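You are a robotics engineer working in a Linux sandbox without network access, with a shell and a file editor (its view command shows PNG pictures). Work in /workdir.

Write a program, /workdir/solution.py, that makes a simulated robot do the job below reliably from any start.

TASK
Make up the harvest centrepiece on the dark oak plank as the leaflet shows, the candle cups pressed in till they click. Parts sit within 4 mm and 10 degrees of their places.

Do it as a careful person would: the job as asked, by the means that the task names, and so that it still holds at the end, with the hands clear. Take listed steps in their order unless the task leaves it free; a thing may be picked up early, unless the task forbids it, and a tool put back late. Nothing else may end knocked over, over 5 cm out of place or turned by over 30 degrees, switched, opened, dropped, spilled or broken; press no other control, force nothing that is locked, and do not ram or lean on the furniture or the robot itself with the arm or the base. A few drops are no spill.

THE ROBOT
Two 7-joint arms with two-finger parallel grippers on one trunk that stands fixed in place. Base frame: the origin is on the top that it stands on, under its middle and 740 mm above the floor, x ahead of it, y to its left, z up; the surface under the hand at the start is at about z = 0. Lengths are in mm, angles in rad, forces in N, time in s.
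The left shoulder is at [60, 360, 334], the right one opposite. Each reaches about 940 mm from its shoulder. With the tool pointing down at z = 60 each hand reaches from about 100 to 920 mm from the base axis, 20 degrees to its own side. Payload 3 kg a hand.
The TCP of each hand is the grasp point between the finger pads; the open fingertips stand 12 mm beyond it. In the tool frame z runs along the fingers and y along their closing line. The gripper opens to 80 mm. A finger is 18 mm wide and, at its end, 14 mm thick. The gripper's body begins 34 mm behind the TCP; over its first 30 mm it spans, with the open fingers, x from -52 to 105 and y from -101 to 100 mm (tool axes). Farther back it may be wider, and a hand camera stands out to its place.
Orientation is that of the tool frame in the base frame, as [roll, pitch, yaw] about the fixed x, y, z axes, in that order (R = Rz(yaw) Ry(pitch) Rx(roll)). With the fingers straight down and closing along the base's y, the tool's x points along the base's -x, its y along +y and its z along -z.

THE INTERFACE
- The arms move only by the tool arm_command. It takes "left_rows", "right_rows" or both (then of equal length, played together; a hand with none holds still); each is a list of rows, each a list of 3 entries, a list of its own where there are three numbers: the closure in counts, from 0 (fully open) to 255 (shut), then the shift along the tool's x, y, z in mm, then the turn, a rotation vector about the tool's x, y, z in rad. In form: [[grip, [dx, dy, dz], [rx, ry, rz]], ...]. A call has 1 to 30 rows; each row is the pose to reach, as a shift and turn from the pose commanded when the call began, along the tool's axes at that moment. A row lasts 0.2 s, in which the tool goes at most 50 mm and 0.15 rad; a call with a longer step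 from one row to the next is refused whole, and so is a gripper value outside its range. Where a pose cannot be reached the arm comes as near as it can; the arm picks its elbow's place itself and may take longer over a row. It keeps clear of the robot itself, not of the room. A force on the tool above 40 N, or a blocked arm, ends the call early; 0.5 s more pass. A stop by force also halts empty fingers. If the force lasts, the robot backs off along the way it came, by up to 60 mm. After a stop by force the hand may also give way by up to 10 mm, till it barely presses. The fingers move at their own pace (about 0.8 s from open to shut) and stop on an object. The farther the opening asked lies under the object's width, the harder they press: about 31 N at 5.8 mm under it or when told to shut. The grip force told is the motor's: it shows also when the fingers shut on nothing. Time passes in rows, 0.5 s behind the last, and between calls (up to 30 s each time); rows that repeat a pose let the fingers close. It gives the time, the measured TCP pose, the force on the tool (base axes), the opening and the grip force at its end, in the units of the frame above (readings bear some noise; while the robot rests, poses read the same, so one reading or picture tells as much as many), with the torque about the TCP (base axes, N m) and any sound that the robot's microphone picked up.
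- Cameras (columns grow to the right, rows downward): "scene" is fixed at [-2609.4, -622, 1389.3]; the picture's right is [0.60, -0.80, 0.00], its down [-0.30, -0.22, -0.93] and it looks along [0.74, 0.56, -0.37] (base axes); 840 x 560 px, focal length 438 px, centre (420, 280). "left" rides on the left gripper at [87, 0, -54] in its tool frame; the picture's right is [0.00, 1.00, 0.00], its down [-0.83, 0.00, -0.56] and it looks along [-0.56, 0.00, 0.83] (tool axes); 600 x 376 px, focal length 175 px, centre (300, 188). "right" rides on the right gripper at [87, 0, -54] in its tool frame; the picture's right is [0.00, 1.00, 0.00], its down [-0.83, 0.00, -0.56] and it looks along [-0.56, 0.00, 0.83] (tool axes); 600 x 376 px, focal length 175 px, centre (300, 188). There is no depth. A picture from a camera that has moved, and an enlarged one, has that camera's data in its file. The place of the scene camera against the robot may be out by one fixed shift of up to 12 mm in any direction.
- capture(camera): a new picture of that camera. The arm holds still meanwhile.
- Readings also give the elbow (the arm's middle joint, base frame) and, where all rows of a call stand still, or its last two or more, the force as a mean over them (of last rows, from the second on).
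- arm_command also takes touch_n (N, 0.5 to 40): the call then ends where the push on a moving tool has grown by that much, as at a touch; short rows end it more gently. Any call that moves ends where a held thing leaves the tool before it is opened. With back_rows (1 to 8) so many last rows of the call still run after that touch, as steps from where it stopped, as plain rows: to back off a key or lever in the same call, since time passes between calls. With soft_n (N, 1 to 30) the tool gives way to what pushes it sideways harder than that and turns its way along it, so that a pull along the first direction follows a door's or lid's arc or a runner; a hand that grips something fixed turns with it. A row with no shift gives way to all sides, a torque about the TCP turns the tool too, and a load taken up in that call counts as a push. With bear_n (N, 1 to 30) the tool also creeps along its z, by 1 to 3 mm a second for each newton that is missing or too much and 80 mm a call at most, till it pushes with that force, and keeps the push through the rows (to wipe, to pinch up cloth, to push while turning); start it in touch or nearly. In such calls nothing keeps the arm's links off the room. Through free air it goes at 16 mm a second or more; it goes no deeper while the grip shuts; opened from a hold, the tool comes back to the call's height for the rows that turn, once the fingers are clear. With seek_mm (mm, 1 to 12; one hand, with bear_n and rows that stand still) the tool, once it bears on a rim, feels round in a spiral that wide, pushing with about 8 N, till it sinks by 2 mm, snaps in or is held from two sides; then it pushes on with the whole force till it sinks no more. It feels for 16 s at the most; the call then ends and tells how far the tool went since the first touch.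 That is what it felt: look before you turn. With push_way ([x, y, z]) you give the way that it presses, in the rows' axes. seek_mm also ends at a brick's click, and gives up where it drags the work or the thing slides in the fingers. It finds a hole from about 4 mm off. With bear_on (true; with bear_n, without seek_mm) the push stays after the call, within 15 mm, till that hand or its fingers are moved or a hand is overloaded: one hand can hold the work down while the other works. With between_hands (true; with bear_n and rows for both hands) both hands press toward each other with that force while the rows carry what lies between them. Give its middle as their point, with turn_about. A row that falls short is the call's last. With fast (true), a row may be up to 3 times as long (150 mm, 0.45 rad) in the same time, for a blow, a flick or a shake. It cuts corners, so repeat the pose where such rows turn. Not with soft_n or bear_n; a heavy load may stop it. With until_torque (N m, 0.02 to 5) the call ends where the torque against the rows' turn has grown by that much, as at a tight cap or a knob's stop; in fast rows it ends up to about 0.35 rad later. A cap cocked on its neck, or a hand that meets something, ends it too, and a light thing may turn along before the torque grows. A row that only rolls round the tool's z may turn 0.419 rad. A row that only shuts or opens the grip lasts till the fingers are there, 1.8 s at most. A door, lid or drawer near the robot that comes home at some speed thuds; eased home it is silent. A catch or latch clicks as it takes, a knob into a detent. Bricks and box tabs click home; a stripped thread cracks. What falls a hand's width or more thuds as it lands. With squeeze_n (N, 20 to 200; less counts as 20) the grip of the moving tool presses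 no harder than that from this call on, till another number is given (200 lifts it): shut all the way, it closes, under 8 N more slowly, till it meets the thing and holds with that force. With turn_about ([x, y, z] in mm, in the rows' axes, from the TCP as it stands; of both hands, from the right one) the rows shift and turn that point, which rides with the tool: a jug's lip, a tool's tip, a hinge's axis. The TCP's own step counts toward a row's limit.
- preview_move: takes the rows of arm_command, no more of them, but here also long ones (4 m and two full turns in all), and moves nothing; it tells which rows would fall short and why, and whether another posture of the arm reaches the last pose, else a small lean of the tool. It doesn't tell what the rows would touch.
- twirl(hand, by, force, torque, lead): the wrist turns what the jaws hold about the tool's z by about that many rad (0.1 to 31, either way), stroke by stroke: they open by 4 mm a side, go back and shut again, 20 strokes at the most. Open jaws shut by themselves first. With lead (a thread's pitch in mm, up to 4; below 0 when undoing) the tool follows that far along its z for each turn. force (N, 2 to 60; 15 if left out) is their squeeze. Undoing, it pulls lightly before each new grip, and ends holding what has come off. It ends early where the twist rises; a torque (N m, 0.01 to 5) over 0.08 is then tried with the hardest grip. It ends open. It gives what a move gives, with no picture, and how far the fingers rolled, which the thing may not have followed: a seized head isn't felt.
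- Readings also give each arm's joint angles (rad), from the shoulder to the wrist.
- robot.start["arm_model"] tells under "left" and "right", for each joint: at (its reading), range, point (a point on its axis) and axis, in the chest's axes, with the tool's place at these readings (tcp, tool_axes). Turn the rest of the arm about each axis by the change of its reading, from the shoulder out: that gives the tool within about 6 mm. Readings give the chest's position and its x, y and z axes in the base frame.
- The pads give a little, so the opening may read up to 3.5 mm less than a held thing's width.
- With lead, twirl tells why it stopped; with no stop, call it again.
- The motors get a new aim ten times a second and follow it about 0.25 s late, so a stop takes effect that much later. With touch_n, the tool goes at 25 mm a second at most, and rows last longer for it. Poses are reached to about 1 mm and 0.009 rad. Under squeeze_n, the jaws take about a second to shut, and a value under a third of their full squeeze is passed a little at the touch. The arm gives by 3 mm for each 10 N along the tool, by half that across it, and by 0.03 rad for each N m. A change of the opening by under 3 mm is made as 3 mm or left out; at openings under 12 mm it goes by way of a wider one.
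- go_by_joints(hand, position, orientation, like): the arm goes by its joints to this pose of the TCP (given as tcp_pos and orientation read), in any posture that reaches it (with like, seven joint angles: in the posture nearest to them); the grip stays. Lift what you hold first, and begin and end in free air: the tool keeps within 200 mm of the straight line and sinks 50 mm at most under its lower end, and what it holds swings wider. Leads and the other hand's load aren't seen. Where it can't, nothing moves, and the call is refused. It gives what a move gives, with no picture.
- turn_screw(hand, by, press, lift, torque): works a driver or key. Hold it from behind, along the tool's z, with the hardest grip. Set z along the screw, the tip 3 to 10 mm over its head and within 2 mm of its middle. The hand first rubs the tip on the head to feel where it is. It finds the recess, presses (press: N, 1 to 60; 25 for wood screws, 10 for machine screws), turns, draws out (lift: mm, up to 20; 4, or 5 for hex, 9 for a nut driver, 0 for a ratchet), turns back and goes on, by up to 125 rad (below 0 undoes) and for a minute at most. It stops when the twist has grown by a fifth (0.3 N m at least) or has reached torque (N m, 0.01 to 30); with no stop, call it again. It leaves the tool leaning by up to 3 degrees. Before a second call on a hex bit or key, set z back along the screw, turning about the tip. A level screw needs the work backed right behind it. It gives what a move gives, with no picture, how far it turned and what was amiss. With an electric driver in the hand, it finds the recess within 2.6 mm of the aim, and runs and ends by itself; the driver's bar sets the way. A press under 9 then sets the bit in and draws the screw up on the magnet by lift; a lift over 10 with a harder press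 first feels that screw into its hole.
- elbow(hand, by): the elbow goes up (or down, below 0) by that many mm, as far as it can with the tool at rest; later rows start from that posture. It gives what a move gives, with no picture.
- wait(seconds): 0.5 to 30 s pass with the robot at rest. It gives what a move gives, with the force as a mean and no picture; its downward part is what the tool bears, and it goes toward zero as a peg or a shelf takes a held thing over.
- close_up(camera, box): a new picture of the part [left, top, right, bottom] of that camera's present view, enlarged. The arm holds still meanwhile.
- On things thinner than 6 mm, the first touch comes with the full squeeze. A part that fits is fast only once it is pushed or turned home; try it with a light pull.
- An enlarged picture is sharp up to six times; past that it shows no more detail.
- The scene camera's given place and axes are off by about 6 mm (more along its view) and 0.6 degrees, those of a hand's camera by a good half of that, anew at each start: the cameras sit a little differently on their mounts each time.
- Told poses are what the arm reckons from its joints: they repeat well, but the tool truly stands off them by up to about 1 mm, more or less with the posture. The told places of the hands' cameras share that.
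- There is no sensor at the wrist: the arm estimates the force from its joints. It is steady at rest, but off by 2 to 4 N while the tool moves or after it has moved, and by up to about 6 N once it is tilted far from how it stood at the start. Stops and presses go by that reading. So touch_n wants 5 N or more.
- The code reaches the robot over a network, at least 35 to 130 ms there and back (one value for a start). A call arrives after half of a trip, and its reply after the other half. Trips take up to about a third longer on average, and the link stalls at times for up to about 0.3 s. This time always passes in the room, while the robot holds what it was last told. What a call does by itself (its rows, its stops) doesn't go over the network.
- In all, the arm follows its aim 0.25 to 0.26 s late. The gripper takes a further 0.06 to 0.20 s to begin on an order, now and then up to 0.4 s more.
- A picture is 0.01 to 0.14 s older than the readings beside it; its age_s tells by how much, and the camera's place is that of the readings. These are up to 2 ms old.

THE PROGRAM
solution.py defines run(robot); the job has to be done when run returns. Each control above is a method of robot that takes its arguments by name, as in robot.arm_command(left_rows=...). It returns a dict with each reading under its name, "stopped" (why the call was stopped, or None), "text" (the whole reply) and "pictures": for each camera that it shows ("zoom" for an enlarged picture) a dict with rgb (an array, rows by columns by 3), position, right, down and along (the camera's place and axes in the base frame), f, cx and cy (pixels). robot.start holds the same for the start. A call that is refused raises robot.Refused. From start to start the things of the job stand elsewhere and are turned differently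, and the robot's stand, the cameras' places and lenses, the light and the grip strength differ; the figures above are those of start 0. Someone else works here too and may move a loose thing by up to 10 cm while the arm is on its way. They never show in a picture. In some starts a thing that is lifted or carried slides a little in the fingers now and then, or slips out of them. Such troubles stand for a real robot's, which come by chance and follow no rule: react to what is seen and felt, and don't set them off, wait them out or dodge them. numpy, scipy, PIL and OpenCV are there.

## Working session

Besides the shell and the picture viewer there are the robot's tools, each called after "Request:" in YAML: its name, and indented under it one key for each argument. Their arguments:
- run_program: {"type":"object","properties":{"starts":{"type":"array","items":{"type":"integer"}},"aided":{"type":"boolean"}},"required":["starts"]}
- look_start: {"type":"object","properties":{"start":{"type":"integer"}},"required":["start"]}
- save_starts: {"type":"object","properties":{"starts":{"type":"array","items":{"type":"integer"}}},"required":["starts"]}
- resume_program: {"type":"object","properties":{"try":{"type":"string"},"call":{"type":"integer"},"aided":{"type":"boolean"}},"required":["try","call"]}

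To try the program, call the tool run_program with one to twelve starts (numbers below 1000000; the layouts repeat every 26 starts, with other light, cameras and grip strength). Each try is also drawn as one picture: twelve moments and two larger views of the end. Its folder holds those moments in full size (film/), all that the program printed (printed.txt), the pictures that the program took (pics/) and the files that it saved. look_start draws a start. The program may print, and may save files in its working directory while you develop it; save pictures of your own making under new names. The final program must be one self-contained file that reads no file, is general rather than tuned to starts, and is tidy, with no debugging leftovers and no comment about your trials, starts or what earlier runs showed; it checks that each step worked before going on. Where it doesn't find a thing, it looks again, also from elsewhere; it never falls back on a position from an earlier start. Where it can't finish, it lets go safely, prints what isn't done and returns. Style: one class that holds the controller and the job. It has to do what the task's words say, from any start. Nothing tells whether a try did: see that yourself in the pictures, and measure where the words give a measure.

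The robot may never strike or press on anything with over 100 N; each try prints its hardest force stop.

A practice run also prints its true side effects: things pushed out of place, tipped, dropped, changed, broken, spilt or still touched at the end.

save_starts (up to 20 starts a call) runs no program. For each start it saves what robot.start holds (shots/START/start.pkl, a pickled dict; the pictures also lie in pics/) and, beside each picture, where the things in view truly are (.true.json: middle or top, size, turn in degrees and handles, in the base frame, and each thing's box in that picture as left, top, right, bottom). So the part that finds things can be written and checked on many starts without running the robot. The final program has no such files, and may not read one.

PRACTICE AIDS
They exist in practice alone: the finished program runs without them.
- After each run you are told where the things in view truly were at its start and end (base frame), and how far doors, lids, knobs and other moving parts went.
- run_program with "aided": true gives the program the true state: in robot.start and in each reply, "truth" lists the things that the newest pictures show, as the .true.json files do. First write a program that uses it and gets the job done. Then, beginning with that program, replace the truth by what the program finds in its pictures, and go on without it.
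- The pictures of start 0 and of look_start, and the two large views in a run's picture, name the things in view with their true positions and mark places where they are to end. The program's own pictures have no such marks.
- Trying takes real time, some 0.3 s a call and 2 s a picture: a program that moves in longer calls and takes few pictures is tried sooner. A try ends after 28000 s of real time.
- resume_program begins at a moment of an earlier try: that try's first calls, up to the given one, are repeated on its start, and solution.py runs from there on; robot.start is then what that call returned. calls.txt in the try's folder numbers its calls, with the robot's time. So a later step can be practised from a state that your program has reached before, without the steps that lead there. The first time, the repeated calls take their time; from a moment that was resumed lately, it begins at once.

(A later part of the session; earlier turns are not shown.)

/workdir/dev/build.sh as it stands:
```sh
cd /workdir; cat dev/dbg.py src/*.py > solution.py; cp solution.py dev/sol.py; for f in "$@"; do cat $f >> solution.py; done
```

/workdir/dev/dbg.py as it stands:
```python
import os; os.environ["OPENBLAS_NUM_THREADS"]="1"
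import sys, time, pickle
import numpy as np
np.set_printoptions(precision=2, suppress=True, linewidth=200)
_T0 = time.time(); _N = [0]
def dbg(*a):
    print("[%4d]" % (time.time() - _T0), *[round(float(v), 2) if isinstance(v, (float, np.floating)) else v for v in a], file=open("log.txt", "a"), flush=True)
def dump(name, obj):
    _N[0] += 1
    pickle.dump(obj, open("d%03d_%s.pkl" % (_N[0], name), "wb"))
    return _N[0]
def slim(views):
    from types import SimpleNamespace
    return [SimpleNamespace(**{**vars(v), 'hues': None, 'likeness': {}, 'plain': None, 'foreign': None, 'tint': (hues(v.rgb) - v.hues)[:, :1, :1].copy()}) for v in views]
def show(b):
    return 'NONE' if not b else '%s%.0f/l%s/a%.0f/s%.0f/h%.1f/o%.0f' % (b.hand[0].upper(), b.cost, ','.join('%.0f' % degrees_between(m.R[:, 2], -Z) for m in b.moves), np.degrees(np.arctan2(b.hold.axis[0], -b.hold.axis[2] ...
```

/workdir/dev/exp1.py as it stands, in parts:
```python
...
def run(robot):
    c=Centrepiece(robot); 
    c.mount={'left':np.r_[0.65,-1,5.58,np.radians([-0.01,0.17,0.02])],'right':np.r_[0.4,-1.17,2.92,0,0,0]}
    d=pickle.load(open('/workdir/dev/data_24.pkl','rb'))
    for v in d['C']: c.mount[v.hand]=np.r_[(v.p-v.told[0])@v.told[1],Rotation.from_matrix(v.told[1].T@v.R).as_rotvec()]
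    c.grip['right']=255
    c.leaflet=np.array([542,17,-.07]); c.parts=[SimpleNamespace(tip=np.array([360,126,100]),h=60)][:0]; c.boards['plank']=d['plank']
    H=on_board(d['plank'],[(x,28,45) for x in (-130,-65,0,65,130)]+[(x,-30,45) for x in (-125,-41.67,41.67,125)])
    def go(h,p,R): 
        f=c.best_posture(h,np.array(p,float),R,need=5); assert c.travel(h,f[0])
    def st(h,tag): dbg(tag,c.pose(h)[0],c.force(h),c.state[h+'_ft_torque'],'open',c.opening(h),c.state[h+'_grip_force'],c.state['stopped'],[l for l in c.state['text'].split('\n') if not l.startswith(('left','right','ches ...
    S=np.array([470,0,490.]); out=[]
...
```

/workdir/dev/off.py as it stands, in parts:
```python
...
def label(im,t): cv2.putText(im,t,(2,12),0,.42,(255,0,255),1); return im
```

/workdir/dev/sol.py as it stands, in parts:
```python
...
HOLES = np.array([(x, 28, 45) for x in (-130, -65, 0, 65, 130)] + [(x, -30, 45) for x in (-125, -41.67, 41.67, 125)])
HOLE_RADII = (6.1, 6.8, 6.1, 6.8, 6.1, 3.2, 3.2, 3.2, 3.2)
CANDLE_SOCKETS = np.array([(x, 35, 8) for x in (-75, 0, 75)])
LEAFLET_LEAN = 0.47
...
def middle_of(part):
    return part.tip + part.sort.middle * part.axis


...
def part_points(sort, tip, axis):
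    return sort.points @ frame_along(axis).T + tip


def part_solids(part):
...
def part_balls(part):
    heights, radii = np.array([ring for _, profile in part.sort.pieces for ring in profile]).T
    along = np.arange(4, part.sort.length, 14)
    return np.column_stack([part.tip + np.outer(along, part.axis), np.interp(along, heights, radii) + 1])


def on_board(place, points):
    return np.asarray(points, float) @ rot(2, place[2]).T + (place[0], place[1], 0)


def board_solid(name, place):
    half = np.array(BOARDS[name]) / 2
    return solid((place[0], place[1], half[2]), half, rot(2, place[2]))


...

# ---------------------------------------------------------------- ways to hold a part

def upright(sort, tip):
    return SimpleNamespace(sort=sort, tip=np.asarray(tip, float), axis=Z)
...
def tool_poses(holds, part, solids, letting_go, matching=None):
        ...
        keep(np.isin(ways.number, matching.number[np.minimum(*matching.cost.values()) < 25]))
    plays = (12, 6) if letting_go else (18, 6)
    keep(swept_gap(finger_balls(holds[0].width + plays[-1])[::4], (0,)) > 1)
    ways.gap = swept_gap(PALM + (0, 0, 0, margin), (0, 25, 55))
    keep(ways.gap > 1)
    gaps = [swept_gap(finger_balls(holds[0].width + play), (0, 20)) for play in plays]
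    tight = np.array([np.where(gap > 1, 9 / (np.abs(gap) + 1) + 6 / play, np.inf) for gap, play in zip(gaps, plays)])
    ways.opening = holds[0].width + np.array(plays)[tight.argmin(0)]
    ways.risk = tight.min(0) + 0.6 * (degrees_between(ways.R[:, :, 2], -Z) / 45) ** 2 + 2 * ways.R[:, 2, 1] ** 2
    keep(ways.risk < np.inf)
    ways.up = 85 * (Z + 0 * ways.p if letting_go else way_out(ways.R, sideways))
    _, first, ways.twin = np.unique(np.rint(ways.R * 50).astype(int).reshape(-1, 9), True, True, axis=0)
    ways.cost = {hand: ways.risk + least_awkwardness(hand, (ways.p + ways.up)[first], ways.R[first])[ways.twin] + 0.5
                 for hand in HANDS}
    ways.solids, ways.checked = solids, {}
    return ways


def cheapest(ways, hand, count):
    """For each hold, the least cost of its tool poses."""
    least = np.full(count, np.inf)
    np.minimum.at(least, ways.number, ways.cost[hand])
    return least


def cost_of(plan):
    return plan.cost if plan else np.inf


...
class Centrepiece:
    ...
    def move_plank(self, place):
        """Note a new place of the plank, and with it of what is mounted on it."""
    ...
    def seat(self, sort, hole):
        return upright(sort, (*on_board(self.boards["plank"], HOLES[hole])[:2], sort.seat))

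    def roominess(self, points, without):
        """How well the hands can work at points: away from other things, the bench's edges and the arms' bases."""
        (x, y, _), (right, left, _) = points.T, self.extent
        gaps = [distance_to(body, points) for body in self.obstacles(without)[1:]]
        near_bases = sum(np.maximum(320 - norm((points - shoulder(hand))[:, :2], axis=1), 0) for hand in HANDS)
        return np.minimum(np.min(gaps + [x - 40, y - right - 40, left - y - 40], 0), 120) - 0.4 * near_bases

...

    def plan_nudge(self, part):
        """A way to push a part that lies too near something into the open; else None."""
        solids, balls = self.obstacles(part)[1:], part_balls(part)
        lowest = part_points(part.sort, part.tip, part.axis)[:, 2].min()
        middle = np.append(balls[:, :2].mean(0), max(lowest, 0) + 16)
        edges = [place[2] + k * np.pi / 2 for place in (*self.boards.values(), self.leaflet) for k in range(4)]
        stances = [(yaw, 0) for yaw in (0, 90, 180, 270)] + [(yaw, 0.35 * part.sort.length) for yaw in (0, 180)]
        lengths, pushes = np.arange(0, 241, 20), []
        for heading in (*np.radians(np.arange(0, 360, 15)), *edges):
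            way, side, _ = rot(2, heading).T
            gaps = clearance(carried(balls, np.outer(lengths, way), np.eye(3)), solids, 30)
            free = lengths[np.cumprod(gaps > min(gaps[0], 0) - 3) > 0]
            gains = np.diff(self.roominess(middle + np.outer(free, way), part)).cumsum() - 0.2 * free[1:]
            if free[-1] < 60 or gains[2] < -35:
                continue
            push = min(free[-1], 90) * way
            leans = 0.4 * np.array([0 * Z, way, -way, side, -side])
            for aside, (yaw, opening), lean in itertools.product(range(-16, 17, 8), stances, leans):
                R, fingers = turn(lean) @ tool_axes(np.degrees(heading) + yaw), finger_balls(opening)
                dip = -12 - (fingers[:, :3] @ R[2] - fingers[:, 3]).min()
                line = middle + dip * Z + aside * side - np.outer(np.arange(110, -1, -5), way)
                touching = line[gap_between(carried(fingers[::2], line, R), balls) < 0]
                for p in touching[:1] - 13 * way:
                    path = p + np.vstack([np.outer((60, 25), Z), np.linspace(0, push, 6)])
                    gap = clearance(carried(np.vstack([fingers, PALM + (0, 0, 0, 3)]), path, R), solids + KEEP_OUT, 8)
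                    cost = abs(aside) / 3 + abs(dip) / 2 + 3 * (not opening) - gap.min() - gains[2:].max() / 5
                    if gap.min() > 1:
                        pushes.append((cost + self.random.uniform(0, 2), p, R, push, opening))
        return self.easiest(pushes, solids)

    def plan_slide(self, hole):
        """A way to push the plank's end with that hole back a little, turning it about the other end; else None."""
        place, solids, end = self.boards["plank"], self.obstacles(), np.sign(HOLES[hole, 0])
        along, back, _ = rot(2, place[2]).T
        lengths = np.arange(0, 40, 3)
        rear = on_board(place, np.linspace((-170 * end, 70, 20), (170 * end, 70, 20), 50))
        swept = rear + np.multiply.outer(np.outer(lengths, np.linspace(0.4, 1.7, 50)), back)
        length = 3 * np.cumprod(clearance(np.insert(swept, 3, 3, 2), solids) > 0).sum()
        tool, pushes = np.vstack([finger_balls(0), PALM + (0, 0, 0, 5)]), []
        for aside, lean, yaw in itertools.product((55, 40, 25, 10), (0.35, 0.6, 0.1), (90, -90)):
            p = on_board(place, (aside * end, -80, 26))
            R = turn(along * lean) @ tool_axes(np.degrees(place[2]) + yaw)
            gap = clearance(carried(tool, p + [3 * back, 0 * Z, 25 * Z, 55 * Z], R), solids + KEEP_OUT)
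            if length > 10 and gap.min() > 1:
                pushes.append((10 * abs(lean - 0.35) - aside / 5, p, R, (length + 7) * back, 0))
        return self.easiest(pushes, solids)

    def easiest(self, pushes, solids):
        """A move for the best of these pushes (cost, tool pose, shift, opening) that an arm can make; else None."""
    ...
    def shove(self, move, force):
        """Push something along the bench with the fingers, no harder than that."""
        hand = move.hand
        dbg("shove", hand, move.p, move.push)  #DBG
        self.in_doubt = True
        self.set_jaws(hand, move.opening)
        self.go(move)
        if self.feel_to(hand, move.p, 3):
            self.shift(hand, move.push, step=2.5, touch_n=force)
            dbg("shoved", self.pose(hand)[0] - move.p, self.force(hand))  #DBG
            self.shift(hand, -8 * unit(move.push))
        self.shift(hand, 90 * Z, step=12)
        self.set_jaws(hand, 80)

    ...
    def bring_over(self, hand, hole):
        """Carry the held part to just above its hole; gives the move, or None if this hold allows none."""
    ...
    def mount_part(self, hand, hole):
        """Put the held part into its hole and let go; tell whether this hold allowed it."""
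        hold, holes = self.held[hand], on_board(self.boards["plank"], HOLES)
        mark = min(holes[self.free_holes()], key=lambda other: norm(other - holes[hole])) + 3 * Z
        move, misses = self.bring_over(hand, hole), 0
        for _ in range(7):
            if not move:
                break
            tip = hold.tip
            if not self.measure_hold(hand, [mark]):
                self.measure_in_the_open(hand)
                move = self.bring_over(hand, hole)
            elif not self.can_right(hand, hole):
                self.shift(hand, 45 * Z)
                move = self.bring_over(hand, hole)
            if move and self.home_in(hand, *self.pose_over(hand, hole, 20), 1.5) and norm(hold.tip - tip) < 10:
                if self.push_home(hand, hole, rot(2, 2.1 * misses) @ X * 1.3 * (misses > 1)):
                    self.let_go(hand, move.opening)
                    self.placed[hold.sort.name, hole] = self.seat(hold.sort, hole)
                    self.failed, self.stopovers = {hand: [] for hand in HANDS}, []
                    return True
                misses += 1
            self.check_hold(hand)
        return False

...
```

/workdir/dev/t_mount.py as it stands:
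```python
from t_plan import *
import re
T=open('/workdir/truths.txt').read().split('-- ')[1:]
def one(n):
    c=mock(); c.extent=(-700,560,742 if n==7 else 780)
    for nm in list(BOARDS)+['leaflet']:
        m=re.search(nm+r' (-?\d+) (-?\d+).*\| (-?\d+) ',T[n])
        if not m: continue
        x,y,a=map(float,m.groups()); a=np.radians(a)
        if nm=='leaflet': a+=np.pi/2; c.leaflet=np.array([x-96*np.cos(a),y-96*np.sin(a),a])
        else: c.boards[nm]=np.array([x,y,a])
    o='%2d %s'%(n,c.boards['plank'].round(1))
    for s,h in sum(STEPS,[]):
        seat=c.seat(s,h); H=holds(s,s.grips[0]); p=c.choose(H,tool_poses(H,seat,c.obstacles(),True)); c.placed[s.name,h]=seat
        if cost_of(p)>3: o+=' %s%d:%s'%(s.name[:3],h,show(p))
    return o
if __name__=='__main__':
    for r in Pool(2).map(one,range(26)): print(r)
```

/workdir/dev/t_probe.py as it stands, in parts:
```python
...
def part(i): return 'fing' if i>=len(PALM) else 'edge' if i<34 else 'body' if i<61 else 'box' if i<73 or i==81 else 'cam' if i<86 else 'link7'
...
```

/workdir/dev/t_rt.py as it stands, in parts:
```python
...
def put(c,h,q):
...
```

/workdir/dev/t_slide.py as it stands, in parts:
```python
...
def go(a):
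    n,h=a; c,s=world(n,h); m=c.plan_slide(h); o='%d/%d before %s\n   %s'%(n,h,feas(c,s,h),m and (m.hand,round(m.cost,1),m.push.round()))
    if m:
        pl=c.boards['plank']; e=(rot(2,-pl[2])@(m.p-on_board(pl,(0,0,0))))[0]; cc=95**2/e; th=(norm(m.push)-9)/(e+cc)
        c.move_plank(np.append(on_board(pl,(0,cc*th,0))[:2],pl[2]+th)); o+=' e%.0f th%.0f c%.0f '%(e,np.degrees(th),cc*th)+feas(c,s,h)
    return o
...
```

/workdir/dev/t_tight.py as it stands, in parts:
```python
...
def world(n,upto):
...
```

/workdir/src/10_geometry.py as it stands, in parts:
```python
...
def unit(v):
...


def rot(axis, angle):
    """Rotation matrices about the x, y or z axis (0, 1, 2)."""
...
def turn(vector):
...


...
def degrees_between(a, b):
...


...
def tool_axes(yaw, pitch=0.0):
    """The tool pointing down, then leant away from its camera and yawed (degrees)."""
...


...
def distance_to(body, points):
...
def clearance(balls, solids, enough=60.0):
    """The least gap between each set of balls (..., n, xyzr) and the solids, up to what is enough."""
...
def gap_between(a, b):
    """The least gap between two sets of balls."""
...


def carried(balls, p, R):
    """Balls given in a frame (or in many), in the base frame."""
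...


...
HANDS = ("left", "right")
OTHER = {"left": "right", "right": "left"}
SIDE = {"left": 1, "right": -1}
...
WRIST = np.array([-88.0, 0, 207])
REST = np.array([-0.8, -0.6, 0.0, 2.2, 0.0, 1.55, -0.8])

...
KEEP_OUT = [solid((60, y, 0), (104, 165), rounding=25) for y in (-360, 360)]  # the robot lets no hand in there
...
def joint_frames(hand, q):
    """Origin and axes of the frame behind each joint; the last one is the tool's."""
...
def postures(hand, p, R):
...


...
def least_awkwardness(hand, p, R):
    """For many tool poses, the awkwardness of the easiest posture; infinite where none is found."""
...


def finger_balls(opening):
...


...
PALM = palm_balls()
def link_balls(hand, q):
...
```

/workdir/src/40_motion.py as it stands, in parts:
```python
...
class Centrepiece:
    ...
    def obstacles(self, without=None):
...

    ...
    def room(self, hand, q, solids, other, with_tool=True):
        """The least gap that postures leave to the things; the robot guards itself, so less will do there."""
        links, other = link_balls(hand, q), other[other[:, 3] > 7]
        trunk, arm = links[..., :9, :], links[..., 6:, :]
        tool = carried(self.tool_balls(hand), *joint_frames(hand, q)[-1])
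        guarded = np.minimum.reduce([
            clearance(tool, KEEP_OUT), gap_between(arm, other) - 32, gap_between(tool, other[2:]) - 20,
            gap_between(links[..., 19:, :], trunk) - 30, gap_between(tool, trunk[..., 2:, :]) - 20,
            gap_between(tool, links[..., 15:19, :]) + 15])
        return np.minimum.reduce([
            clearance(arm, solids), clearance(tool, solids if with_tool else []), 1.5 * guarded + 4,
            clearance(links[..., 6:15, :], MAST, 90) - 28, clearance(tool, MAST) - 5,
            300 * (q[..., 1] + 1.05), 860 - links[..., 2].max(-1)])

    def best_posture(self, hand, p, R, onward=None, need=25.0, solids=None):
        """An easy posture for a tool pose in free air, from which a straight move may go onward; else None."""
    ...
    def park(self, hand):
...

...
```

View /workdir/v/b.png

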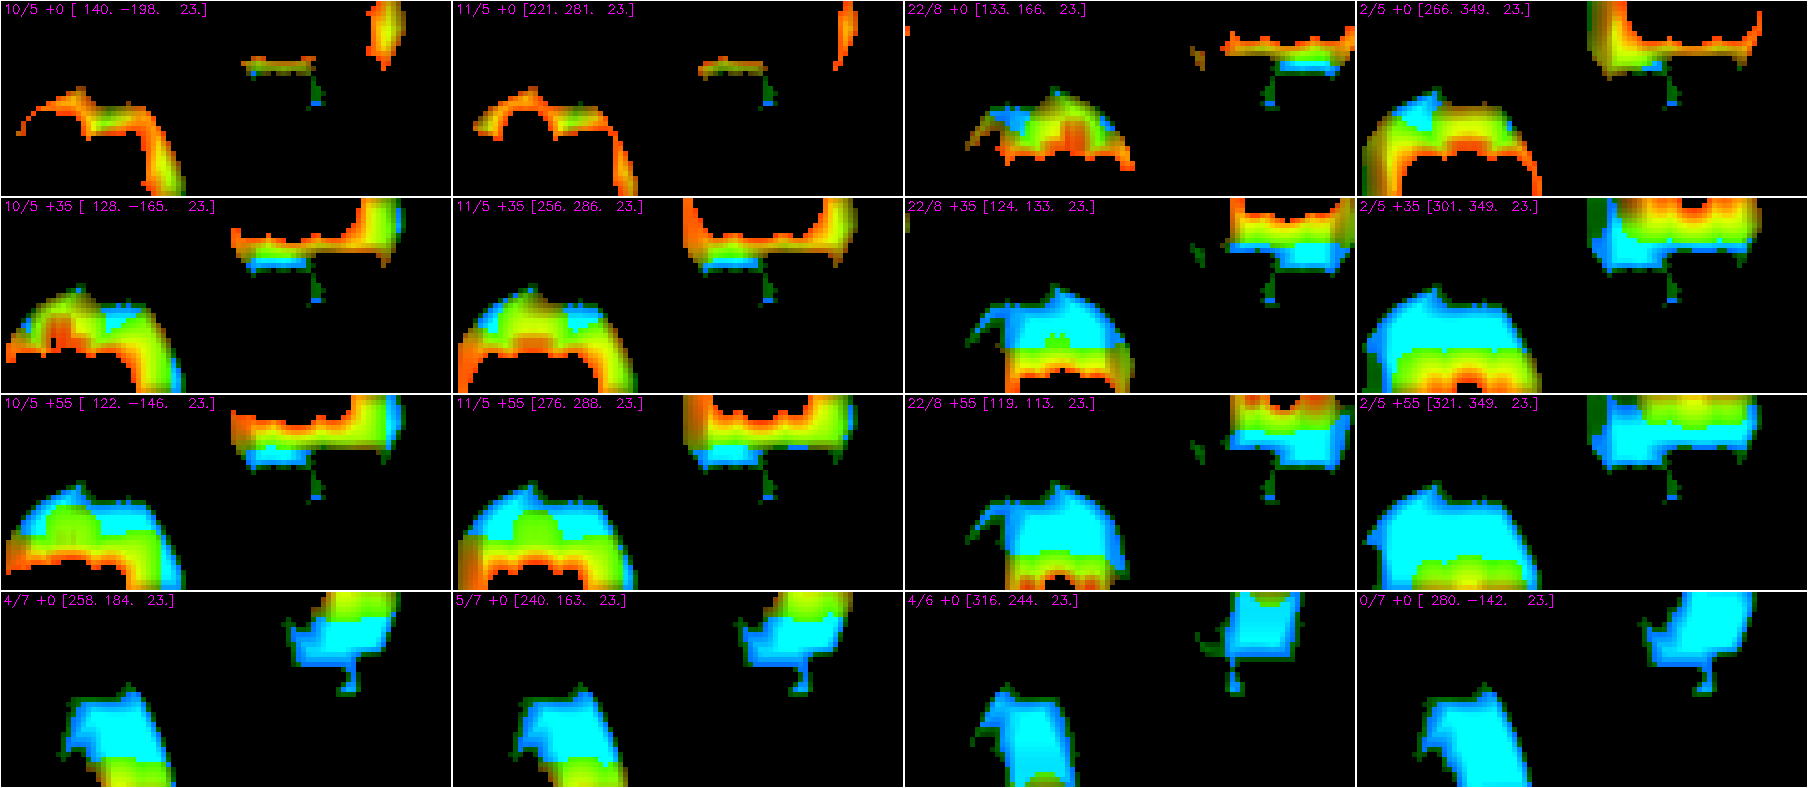

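```bash
cd /workdir && cat > /tmp/e.py <<'EOF'
import sys; sys.path.insert(0,'/workdir/dev'); from ed import *
sub('''def cheapest(ways''','''def pushes(thing, others, point, shift, opening, cost):
    """The free tool poses just short of a thing's solids from which the fingers can push it, at that point."""
    way, fingers = unit(shift), finger_balls(opening)
    side, tool = np.cross(Z, way), np.vstack([fingers, PALM + (0, 0, 0, 3)])
    for yaw, lean in itertools.product(range(0, 360, 180 if opening else 45), (0 * Z, way, -way, side, -side)):
        R = turn(0.4 * lean) @ np.column_stack([way, side, Z]) @ tool_axes(yaw)
        line = point - Z * (fingers[:, :3] @ R[2] - fingers[:, 3]).min() - np.outer(np.arange(100, -1, -2), way)
        for p in line[clearance(carried(fingers[::2], line, R), thing, 1) < 0][:1] - RUN_UP * way:
            down = carried(tool, p + np.outer((60, 25, 0), Z), R)
            gap = min(clearance(down, thing + others + KEEP_OUT, 8).min(),
                      clearance(carried(tool, np.linspace(p, p + shift, 6), R), others + KEEP_OUT, 8).min())
            if gap > 1 and clearance(carried(PALM, p + RUN_UP * way, R), thing) > 6:
                yield SimpleNamespace(p=p, R=R, shift=shift + RUN_UP * way, opening=opening,
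                                      cost=cost + 2 * lean.any() - gap / 2)


def cheapest(ways''')
sub('''# ---------------------------------------------------------------- ways to hold a part

''','''# ---------------------------------------------------------------- ways to hold and to push

RUN_UP = 12  # mm of free travel before a push


''')
fn('''    def plan_nudge(self, part):
        """A way to push a part that lies too near something into the open; else None."""
        others, balls = self.obstacles(part)[1:], part_balls(part)
        lowest = part_points(part.sort, part.tip, part.axis)[:, 2].min()
        middle = np.append(balls[:, :2].mean(0), max(lowest, 0) + 4)
        edges = [place[2] + k * np.pi / 2 for place in (*self.boards.values(), self.leaflet) for k in range(4)]
        lengths, options = np.arange(0, 241, 20), []
        for heading in (*np.radians(np.arange(0, 360, 15)), *edges):
            way, side, _ = rot(2, heading).T
            gaps = clearance(carried(balls, np.outer(lengths, way), np.eye(3)), others, 30)
            free = lengths[np.cumprod(gaps > min(gaps[0], 0) - 3) > 0]
            gains = np.diff(self.roominess(middle + np.outer(free, way), part)).cumsum() - 0.2 * free[1:]
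            if free[-1] >= 60 and gains[2] > -35:
                for aside, opening in itertools.product(range(-16, 17, 8), (0, 0.35 * part.sort.length)):
                    cost = abs(aside) / 3 + 3 * (not opening) - gains[2:].max() / 5 + self.random.uniform(0, 2)
                    options += pushes(part_solids(part), others, middle + aside * side, free[:5][-1] * way, opening, cost)
        return self.easiest(options, others)
''')
fn('''    def plan_slide(self, hole):
        """A way to push the plank's end with that hole back, the plank turning a little as it slides; else None."""
        place, end = self.boards["plank"], np.sign(HOLES[hole, 0])
        plank = [board_solid("plank", place)] + [body for part in self.placed.values() for body in part_solids(part)]
        others = [body for body in self.obstacles()[1:] if distance_to(plank[0], body.centre * (1, 1, 0)) > 1]
        back, xs, options = rot(2, place[2]) @ Y, np.linspace(-170, 170, 50), []
        rear = on_board(place, np.outer(xs, X) + (0, 62, 20))
        for aside in end * np.arange(0, 61, 10):
            swept = rear + np.multiply.outer(np.outer(np.arange(2, 37, 2), 1 + xs * aside / PLANK_SPREAD ** 2), back)
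            way = 2 * np.cumprod(clearance(np.insert(swept, 3, 3, 2), others) > 0).sum()
            at_fingers, at_hole = way * (1 + np.array([aside, HOLES[hole, 0]]) * aside / PLANK_SPREAD ** 2)
            if at_hole > 12:
                options += pushes(plank, others, on_board(place, (aside, -60, 14)), min(at_fingers, 42) * back, 0,
                                  -at_hole / 2)
        return self.easiest(options, others + plank)
''')
fn('''    def easiest(self, options, solids):
        """The best of these pushes that an arm can make, with that arm's posture above it; else None."""
        if not options:
            return None
        p, R = np.array([push.p for push in options]) + 85 * Z, np.array([push.R for push in options])
        costs = 2 * np.minimum(*(least_awkwardness(hand, p, R) for hand in HANDS)) + [push.cost for push in options]
        for k in np.argsort(costs)[:150]:
            posture = min((self.best_posture(hand, p[k], R[k], -85 * Z, 5, solids) for hand in HANDS), key=cost_of)
            if cost_of(posture) < 8:
                return SimpleNamespace(**vars(options[k]) | vars(posture))
        return None
''')
sub('move.push','move.shift',3)
sub('''CANDLE_SOCKETS = np''','''PLANK_SPREAD = 95  # how far from its middle the plank's weight bears, on average
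CANDLE_SOCKETS = np''')
sub('''    ways.risk = tight.min(0) + 0.6 * (degrees_between(ways.R[:, :, 2], -Z) / 45) ** 2 + 2 * ways.R[:, 2, 1] ** 2
''','''    ways.risk = (tight.min(0) + letting_go * (8 / (ways.gap + 2) - 0.25)
                 + 0.6 * (degrees_between(ways.R[:, :, 2], -Z) / 45) ** 2 + 2 * ways.R[:, 2, 1] ** 2)
''')
EOF
python3 /tmp/e.py && sh dev/build.sh && cd dev && sed -i 's/m\.push/m.shift/g; s/norm(m.shift)-9/norm(m.shift)-11/; s/cc=95\*\*2\/e/e=e+1e-3; cc=95**2\/e/' t_slide.py && python3 t_slide.py
```

```text
025_27
  [ 225.78 -432.2     9.26] NONE 1s nudge ('right', np.float64(6.4), array([ 202., -416.,   20.]), array([  0., -92.,   0.]), 0, array([-0.89,  0.17, -0.06,  2.84, -2.64, -0.51, -1.44])) 15s
  [ 226.   -514.2     9.26] R7/l22,64/a64/s0/h0.6/o18/w15 1s
025_37
  [  74.74 -201.96    9.32] NONE 1s nudge ('right', np.float64(8.0), array([  26., -194.,   20.]), array([72., -5.,  0.]), 0, array([ 2.42,  0.18, -0.07,  2.82,  2.61, -0.51,  1.36])) 15s
  [ 136.6  -206.03    9.32] NONE 1s nudge ('left', np.float64(2.2), array([ 199., -241.,   18.]), array([-46.,  80.,   0.]), 0, array([0.78, 0.59, 0.52, 2.03, 0.23, 0.53, 1.54])) 13s
  [  95.6  -135.02    9.32] L6/l10,72/a72/s0/h0.1/o18/w15 1s
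10/5 before l[] r[]
   ('right', np.float64(3.5), array([-18.,  51.,   0.])) e-50 th-11 c34 l[0] r[-8]
11/5 before l[] r[]
   ('right', np.float64(1.9), array([54.,  7.,  0.])) e-60 th-12 c31 l[-8] r[]
22/8 before l[] r[]
   ('right', np.float64(1.3), array([-12., -45.,   0.])) e10 th2 c35 l[-32, -16, -8, 32] r[-32, -16, -8, 0, 32]
2/5 before l[] r[]
   ('right', np.float64(2.3), array([48.,  0.,  0.])) e-10 th-2 c37 l[-56, -48, -40, -32, -24, -16, -8, 24, 32, 40, 48, 56, 72] r[]
6/5 before l[-8] r[0]
   ('right', np.float64(1.8), array([52.,  0.,  0.])) e-30 th-7 c37 l[-40, -32, -24, -16, -8, 24, 32, 40, 48, 56, 64, 72] r[-56, -16, -8, 56, 64, 72]
4/7 before l[-16, -8] r[-16, -8, 0, 64]
   ('right', np.float64(2.3), array([ 39., -38.,   0.])) e60 th12 c31 l[-40, -32, -24, -16, -8, 0, 24, 32, 40] r[-24, -16, -8, 0, 24, 32, 40, 48, 56, 64, 72]
5/7 before l[-24, -16, -8, 8, 24] r[-24, -16, -8, 0, 8, 24]
   ('right', np.float64(1.7), array([ 29., -46.,   0.])) e50 th11 c34 l[-32, -24, -16, -8, 8, 16, 24, 32] r[-24, -16, -8, 0, 8, 16, 24, 32, 48, 56, 72]
```

```bash
cd /workdir && cat > /tmp/e.py <<'EOF'
import sys; sys.path.insert(0,'/workdir/dev'); from ed import *
fn('''    def easiest(self, options, solids):
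        """The best of these pushes that an arm can make, with that arm's posture above it; else None."""
        best = None
        for push, hand in itertools.product(sorted(options, key=cost_of), HANDS):
            if push.cost + 5 < cost_of(best):
                posture = self.best_posture(hand, push.p + 85 * Z, push.R, -85 * Z, 5, solids)
                if cost_of(posture) < 8 and push.cost + 3 * posture.cost < cost_of(best):
                    best = SimpleNamespace(**vars(push) | vars(posture) | {"cost": push.cost + 3 * posture.cost})
        return best
''')
EOF
python3 /tmp/e.py && sh dev/build.sh && cd dev && cat > t_fine.py <<'EOF'
from t_rt import *
def go(a):
    n,h,d,th,q1=a; c,s=world(n,h); pl=c.boards['plank']; c.move_plank(np.append(on_board(pl,(0,d,0))[:2],pl[2]+th)); pl=c.boards['plank']; seat=c.seat(s,h); S=c.obstacles()[1:]
    for hand in HANDS: put(c,hand,np.r_[q1,REST[1:]])
    A=np.arange(-76,77,4); Yw=np.arange(0,360,6); m=middle_of(seat)
    R=np.array([[tool_axes(y+np.degrees(pl[2]),a) for y in Yw] for a in A]); p=m-6*R[...,2]
    g=np.minimum(clearance(carried(PALM,p,R),S),clearance(carried(finger_balls(56),p,R),S)*5); k=clearance(carried(PALM,p,R),KEEP_OUT)
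    im=np.zeros(g.shape+(3,),np.uint8); ok=np.minimum(g,k+4)>4; im[...,2]=ok*160
    for i,j in zip(*np.nonzero(ok)):
        for ch,hand in enumerate(HANDS):
            b=c.best_posture(hand,p[i,j]+UP*Z,R[i,j],-UP*Z,5,c.obstacles()); im[i,j,ch]=np.clip(300-30*cost_of(b),0,255)
    return label(cv2.resize(im,None,fx=5,fy=4,interpolation=0),'%d/%d +%d %.1f q1 %.1f'%(n,h,d,th,q1))
UP=int(sys.argv[1])
L=Pool(2).map(go,[(n,h,35,th*(1 if h>6 else -1),q1) for n,h in ((10,5),(11,5),(22,8),(2,5)) for th in (0,.2) for q1 in (-.8,0,-1.55)]+[(n,h,0,0,q1) for n,h in ((4,7),(5,7)) for q1 in (-.8,0,-1.55)])
cv2.imwrite('/workdir/v/b.png',np.vstack([np.hstack([np.pad(x,((1,1),(1,1),(0,0)),constant_values=255) for x in L[i:i+6]]) for i in range(0,30,6)])[...,::-1])
EOF
time python3 t_fine.py 85
```

```text
real	0m50.270s
user	1m33.928s
sys	0m0.644s
```

View /workdir/v/b.png

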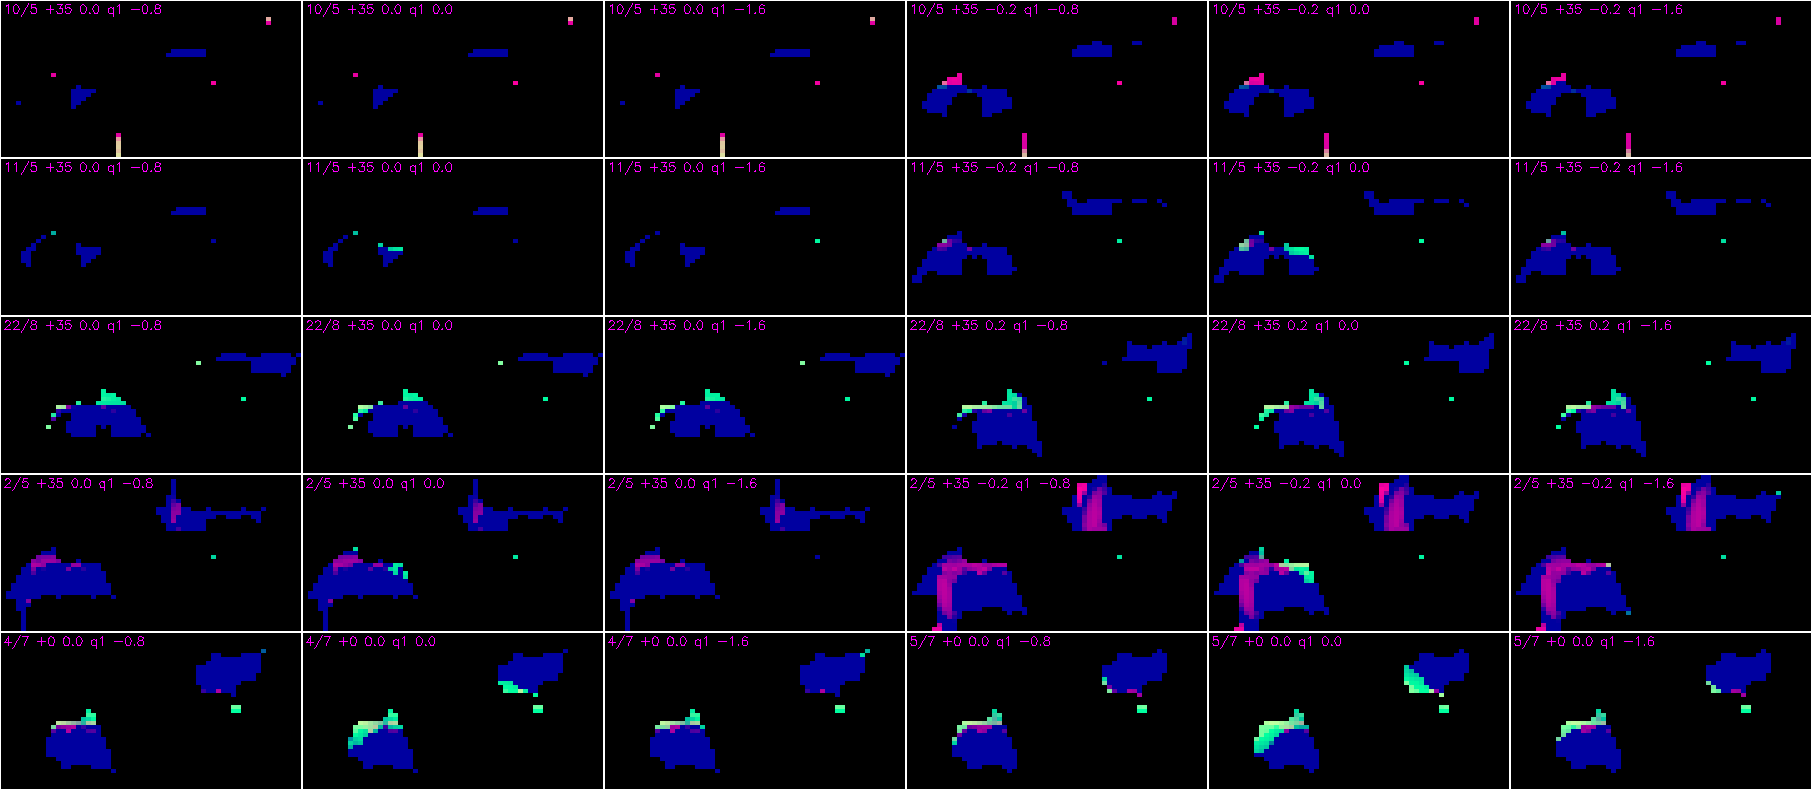

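```bash
cd /workdir/dev && sed -i 's/(-.8,0,-1.55)/(-.2,0,.3)/g' t_fine.py && python3 t_fine.py 55; python3 -c "
from off import *
for q in (REST,[0,-.75,0,2.25,0,1.6,-.8]): print([f[0].round() for f in joint_frames('left',np.r_[0,q[1:]])][3:], link_balls('left',np.array(q))[:,2].max())"
```

```text
[array([-50., 360., 641.]), array([336., 360., 713.]), array([336., 360., 713.]), array([422., 360., 505.])] 753.8999419412653
[array([-95., 360., 621.]), array([282., 360., 731.]), array([282., 360., 731.]), array([379., 360., 528.])] 776.5280767068922
```

View /workdir/v/b.png

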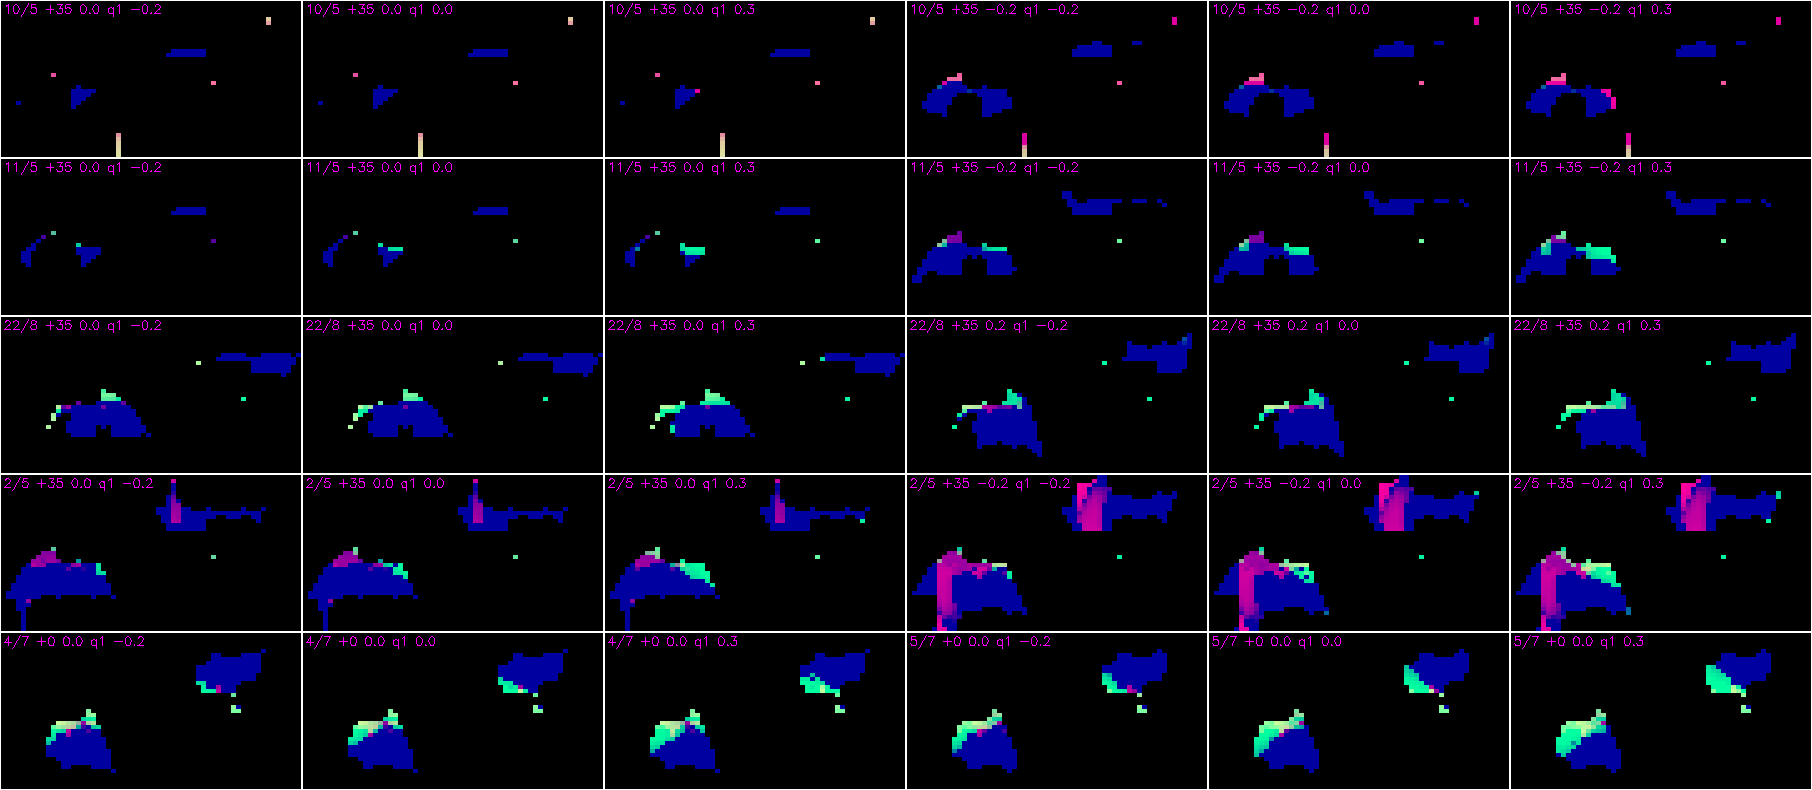

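```bash
cd /workdir/dev && python3 -c "
from off import *
for h in HANDS:
  q=postures(h,np.array([370.,540*SIDE[h],500]),tool_axes(30*SIDE[h],0)); q=q[(abs(q[:,0]-.5)<.2)&(q[:,1]<0)]; print(q)
for q in ([.5,-.65,-.85,2.2,-.47,1.7,-.8],):
  for h in HANDS: print([f[0].round() for f in joint_frames(h,np.array(q))][3:], link_balls('left',np.array(q))[:,2].max(),joint_frames(h,np.array(q))[-1][1][:,2])"
```

```text
[[ 0.35 -0.79 -0.57  2.21 -0.4   1.64  0.42]
 [ 0.45 -0.84 -0.62  2.2  -0.45  1.67  0.49]
 [ 0.55 -0.9  -0.66  2.19 -0.51  1.71  0.55]
 [ 0.65 -0.96 -0.69  2.18 -0.56  1.75  0.61]]
[[ 0.35 -0.79 -0.57  2.21 -0.4   1.64  0.42]
 [ 0.45 -0.84 -0.62  2.2  -0.45  1.67  0.49]
 [ 0.55 -0.9  -0.66  2.19 -0.51  1.71  0.55]
 [ 0.65 -0.96 -0.69  2.18 -0.56  1.75  0.61]]
[array([-40., 485., 619.]), array([339., 585., 635.]), array([339., 585., 635.]), array([368., 588., 412.])] 678.6319643623083 [-0.27 -0.05 -0.96]
[array([ -40., -485.,  619.]), array([ 339., -585.,  635.]), array([ 339., -585.,  635.]), array([ 368., -588.,  412.])] 678.6319643623083 [-0.27  0.05 -0.96]
```

```bash
cd /workdir && cat > /tmp/e.py <<'EOF'
import sys; sys.path.insert(0,'/workdir/dev'); from ed import *
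sub('''REST = np.array([-0.8, -0.6, 0.0, 2.2, 0.0, 1.55, -0.8])''','''REST = np.array([0.5, -0.7, -0.8, 2.05, -0.5, 1.7, -0.6])  # the hand up and aside, the shoulder edge-on to the work''')
EOF
python3 /tmp/e.py && sh dev/build.sh && cd dev && sed -i 's/(-.2,0,.3)/(.3,.5,.8)/g' t_fine.py && python3 t_fine.py 85
```

```text
(no output)
```

View /workdir/v/b.png

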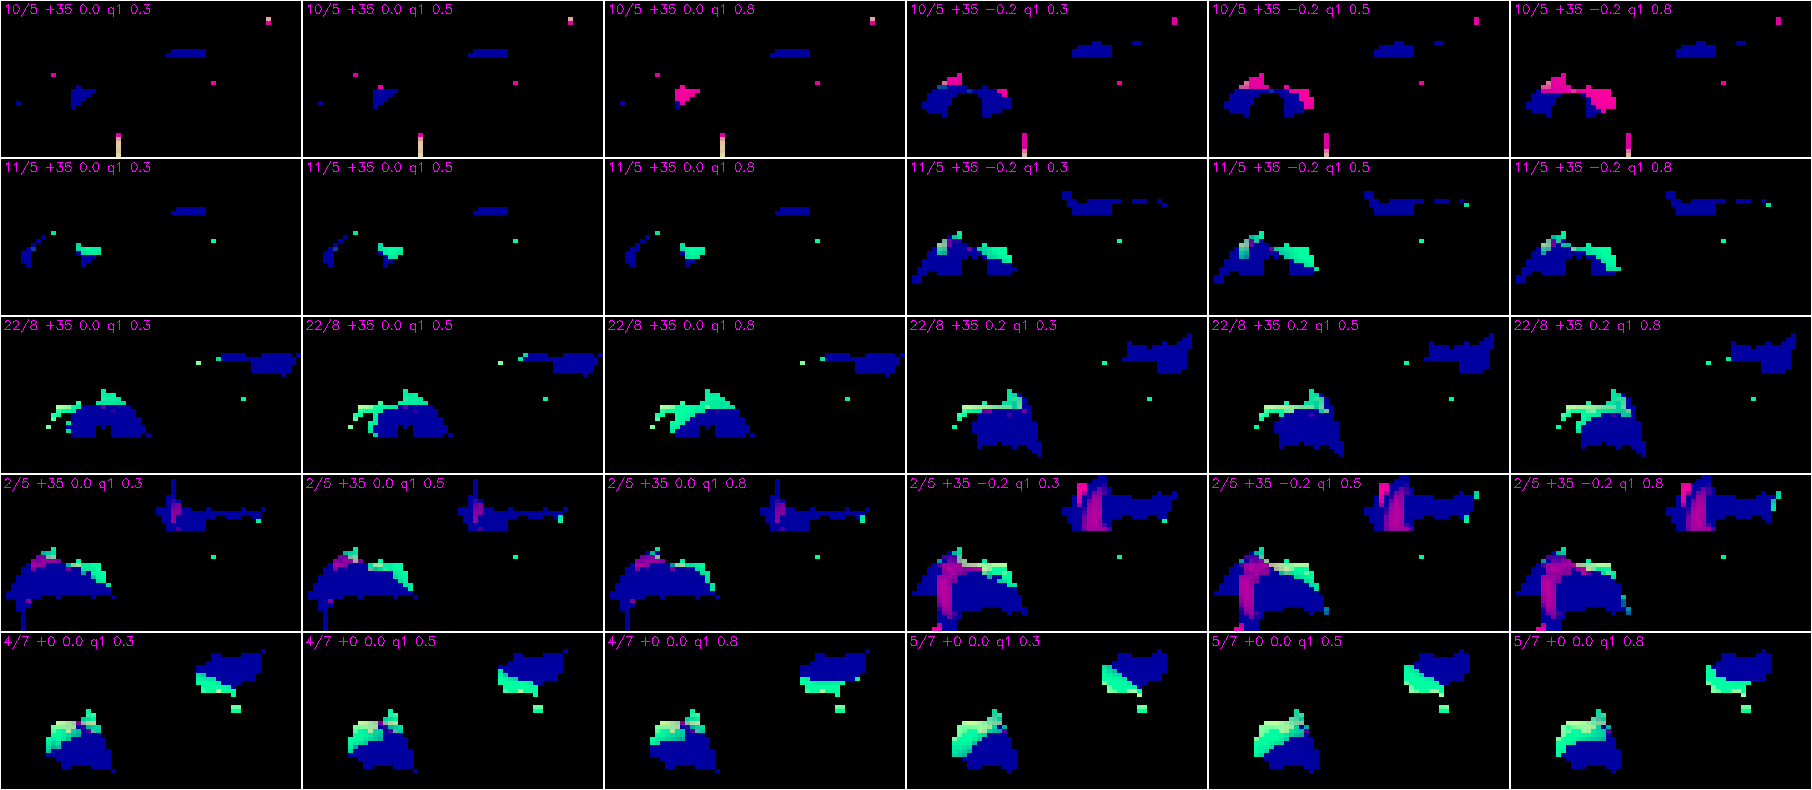

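```bash
cd /workdir && cat > /tmp/e.py <<'EOF'
import sys; sys.path.insert(0,'/workdir/dev'); from ed import *
sub('''[0.5, -0.7, -0.8, 2.05, -0.5, 1.7, -0.6]''','''[0.75, -0.7, -0.95, 2.0, -0.6, 1.7, -0.6]''')
sub('''gap_between(arm, other) - 32, gap_between(tool, other[2:]) - 20,''','''gap_between(links[..., 3:, :], other) - 32, gap_between(tool, other[2:]) - 20,''')
sub('''                move = self.bring_over(hand, hole)
            if move and self.home_in''','''                move = self.bring_over(hand, hole)
            self.park(OTHER[hand])
            if move and self.home_in''')
EOF
python3 /tmp/e.py && sh dev/build.sh && cd dev && python3 -c "
from off import *
q=REST
for h in HANDS: print([f[0].round() for f in joint_frames(h,np.array(q))][3:], link_balls('left',np.array(q))[:,2].max(),joint_frames(h,np.array(q))[-1][1][:,2])"; python3 t_mount.py; python3 t_slide.py
```

```text
[array([-16., 523., 607.]), array([361., 598., 685.]), array([361., 598., 685.]), array([425., 613., 471.])] 717.8192663746223 [-0.11  0.04 -0.99]
[array([ -16., -523.,  607.]), array([ 361., -598.,  685.]), array([ 361., -598.,  685.]), array([ 425., -613.,  471.])] 717.8192663746223 [-0.11 -0.04 -0.99]
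 0 [ 310.  -100.    -1.6] ora6:L4/l0/a0/s0/h0.6/o12/w47 str8:L4/l16/a-16/s0/h0.6/o12/w46
 1 [292.  -54.   -2.6] ora6:L4/l24/a-24/s0/h0.6/o12/w47
 2 [296.  224.   -1.6] whi5:R6/l0/a0/s0/h0.1/o12/w46 ora6:R3/l16/a-16/s0/h0.6/o12/w47
 3 [324.  -87.   -1.6] ora6:L3/l16/a-16/s0/h1.1/o12/w47 str8:L3/l16/a-16/s0/h0.6/o12/w46
 4 [309.  193.   -2.3] whi5:L3/l24/a-24/s0/h0.6/o12/w46 ora6:R5/l16/a-16/s0/h0.6/o12/w47 gre7:R3/l24/a-24/s0/h0.1/o12/w44
 5 [291.  160.   -2.6] ora6:R4/l16/a-16/s0/h0.6/o12/w47 str8:R4/l24/a24/s0/h0.6/o12/w46
 6 [306.  195.   -1.6] whi5:R4/l16/a-16/s0/h0.6/o12/w46 ora6:R4/l0/a0/s0/h0.6/o12/w47
 7 [260.  -50.   -1.6] whi5:R4/l16/a-16/s0/h0.6/o12/w46 ora6:R4/l0/a0/s0/h0.6/o12/w47 str8:L4/l16/a-16/s0/h0.6/o12/w46
 8 [386.  -29.   -1.6] hea3:R3/l48/a48/s0/h0.1/o12/w15
 9 [329.  157.   -1.6] whi5:R3/l24/a-24/s0/h0.6/o12/w46 ora6:R4/l0/a0/s0/h0.6/o12/w47
10 [ 248.  -129.     0.3] hea1:R3/l48/a48/s0/h0.1/o12/w15 whi5:L7/l0/a0/s0/h0.0/o12/w46 ora6:L4/l0/a0/s0/h0.6/o12/w47
11 [266.  161.   -1.4] whi5:NONE ora6:R3/l8/a-8/s0/h0.6/o12/w47
12 [182.  165.    0.1] whi5:R7/l16/a-16/s0/h0.1/o12/w46 ora6:R3/l16/a-16/s0/h0.6/o12/w47
13 [306.   97.   -1.6] ora6:R4/l0/a0/s0/h0.6/o12/w47
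14 [345.  101.   -1.4]
15 [314.  170.   -1.6] whi5:R3/l24/a-24/s0/h0.6/o12/w46 ora6:R3/l16/a-16/s0/h0.6/o12/w47
16 [239.   98.    1.4]
17 [310.  100.   -1.6] ora6:R4/l0/a0/s0/h0.6/o12/w47
18 [321.  130.   -1.5] ora6:R3/l16/a-16/s0/h0.6/o12/w47
19 [259.  180.    1.6]
20 [250.  205.    0.1] whi5:R3/l16/a-16/s0/h0.6/o12/w46
21 [258.  -21.    1.5]
22 [246.  105.    2.9] ora6:R4/l8/a-8/s0/h0.6/o12/w47 str8:R4/l16/a-16/s0/h0.6/o12/w46
23 [ 269.  -200.     1.8] ora6:R3/l24/a-24/s0/h0.6/o12/w47
24 [332.  126.   -1.6] ora6:R3/l16/a-16/s0/h0.6/o12/w47
25 [286. -39.  -3.] str8:L5/l0/a0/s0/h0.1/o12/w46
025_27
  [ 225.78 -432.2     9.26] NONE 1s nudge ('right', np.float64(15.7), array([ 202., -416.,   20.]), array([ -0., -92.,   0.]), 0, array([-0.89,  0.17, -0.06,  2.84, -2.64, -0.51, -1.44])) 15s
  [ 225.58 -514.2     9.26] R7/l22,64/a64/s0/h0.6/o18/w15 1s
025_37
  [  74.74 -201.96    9.32] NONE 1s nudge ('left', np.float64(20.5), array([  77., -216.,   18.]), array([72.,  3.,  0.]), 0, array([ 0.87,  0.52,  0.54,  2.23, -1.26,  0.18,  0.98])) 15s
  [ 136.69 -199.59    9.32] L14/l10,10/a80/s0/h1.1/o6/w15 2s
10/5 before l[0] r[]
   ('left', np.float64(-28.3), array([-18.,  51.,   0.])) e-60 th-12 c31 l[-24, -16, -8, 0] r[-8]
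11/5 before l[] r[]
   ('right', np.float64(-32.1), array([54.,  7.,  0.])) e-60 th-12 c31 l[-8] r[-32, -24, -16, -8, 0]
22/8 before l[] r[-24, -16, -8]
   ('right', np.float64(-18.3), array([-12., -45.,   0.])) e10 th2 c35 l[-32, -16, -8, 32] r[-32, -24, -16, -8, 0, 32]
2/5 before l[] r[0]
   ('right', np.float64(-29.3), array([54.,  0.,  0.])) e-60 th-12 c31 l[-56, -48, -40, -32, -24, -16, -8, 24, 32, 40, 48, 56, 64, 72] r[-48, -40, -24, -16, -8, 0, 40, 48]
6/5 before l[-8] r[-24, -16, -8, 0, 8]
   ('right', np.float64(-31.8), array([54.,  0.,  0.])) e-60 th-12 c31 l[-40, -32, -24, -16, -8, 24, 32, 40, 48, 56, 64, 72] r[-56, -40, -32, -24, -16, -8, 0, 24, 40, 56, 64, 72]
4/7 before l[-16, -8] r[-32, -24, -16, -8, 0, 16, 24, 32]
   ('right', np.float64(-20.5), array([ 39., -38.,   0.])) e60 th12 c31 l[-40, -32, -24, -16, -8, 0, 24, 32, 40] r[-40, -32, -24, -16, -8, 0, 24, 32, 40, 48, 56, 64, 72]
5/7 before l[-24, -16, -8, 8, 24] r[-40, -32, -24, -16, -8, 0, 8, 16, 24, 32, 40]
   ('right', np.float64(-20.1), array([ 29., -46.,   0.])) e60 th12 c31 l[-32, -24, -16, -8, 16, 24, 32] r[-48, -40, -32, -24, -16, -8, 0, 16, 24, 32, 40, 48, 56, 72]
```

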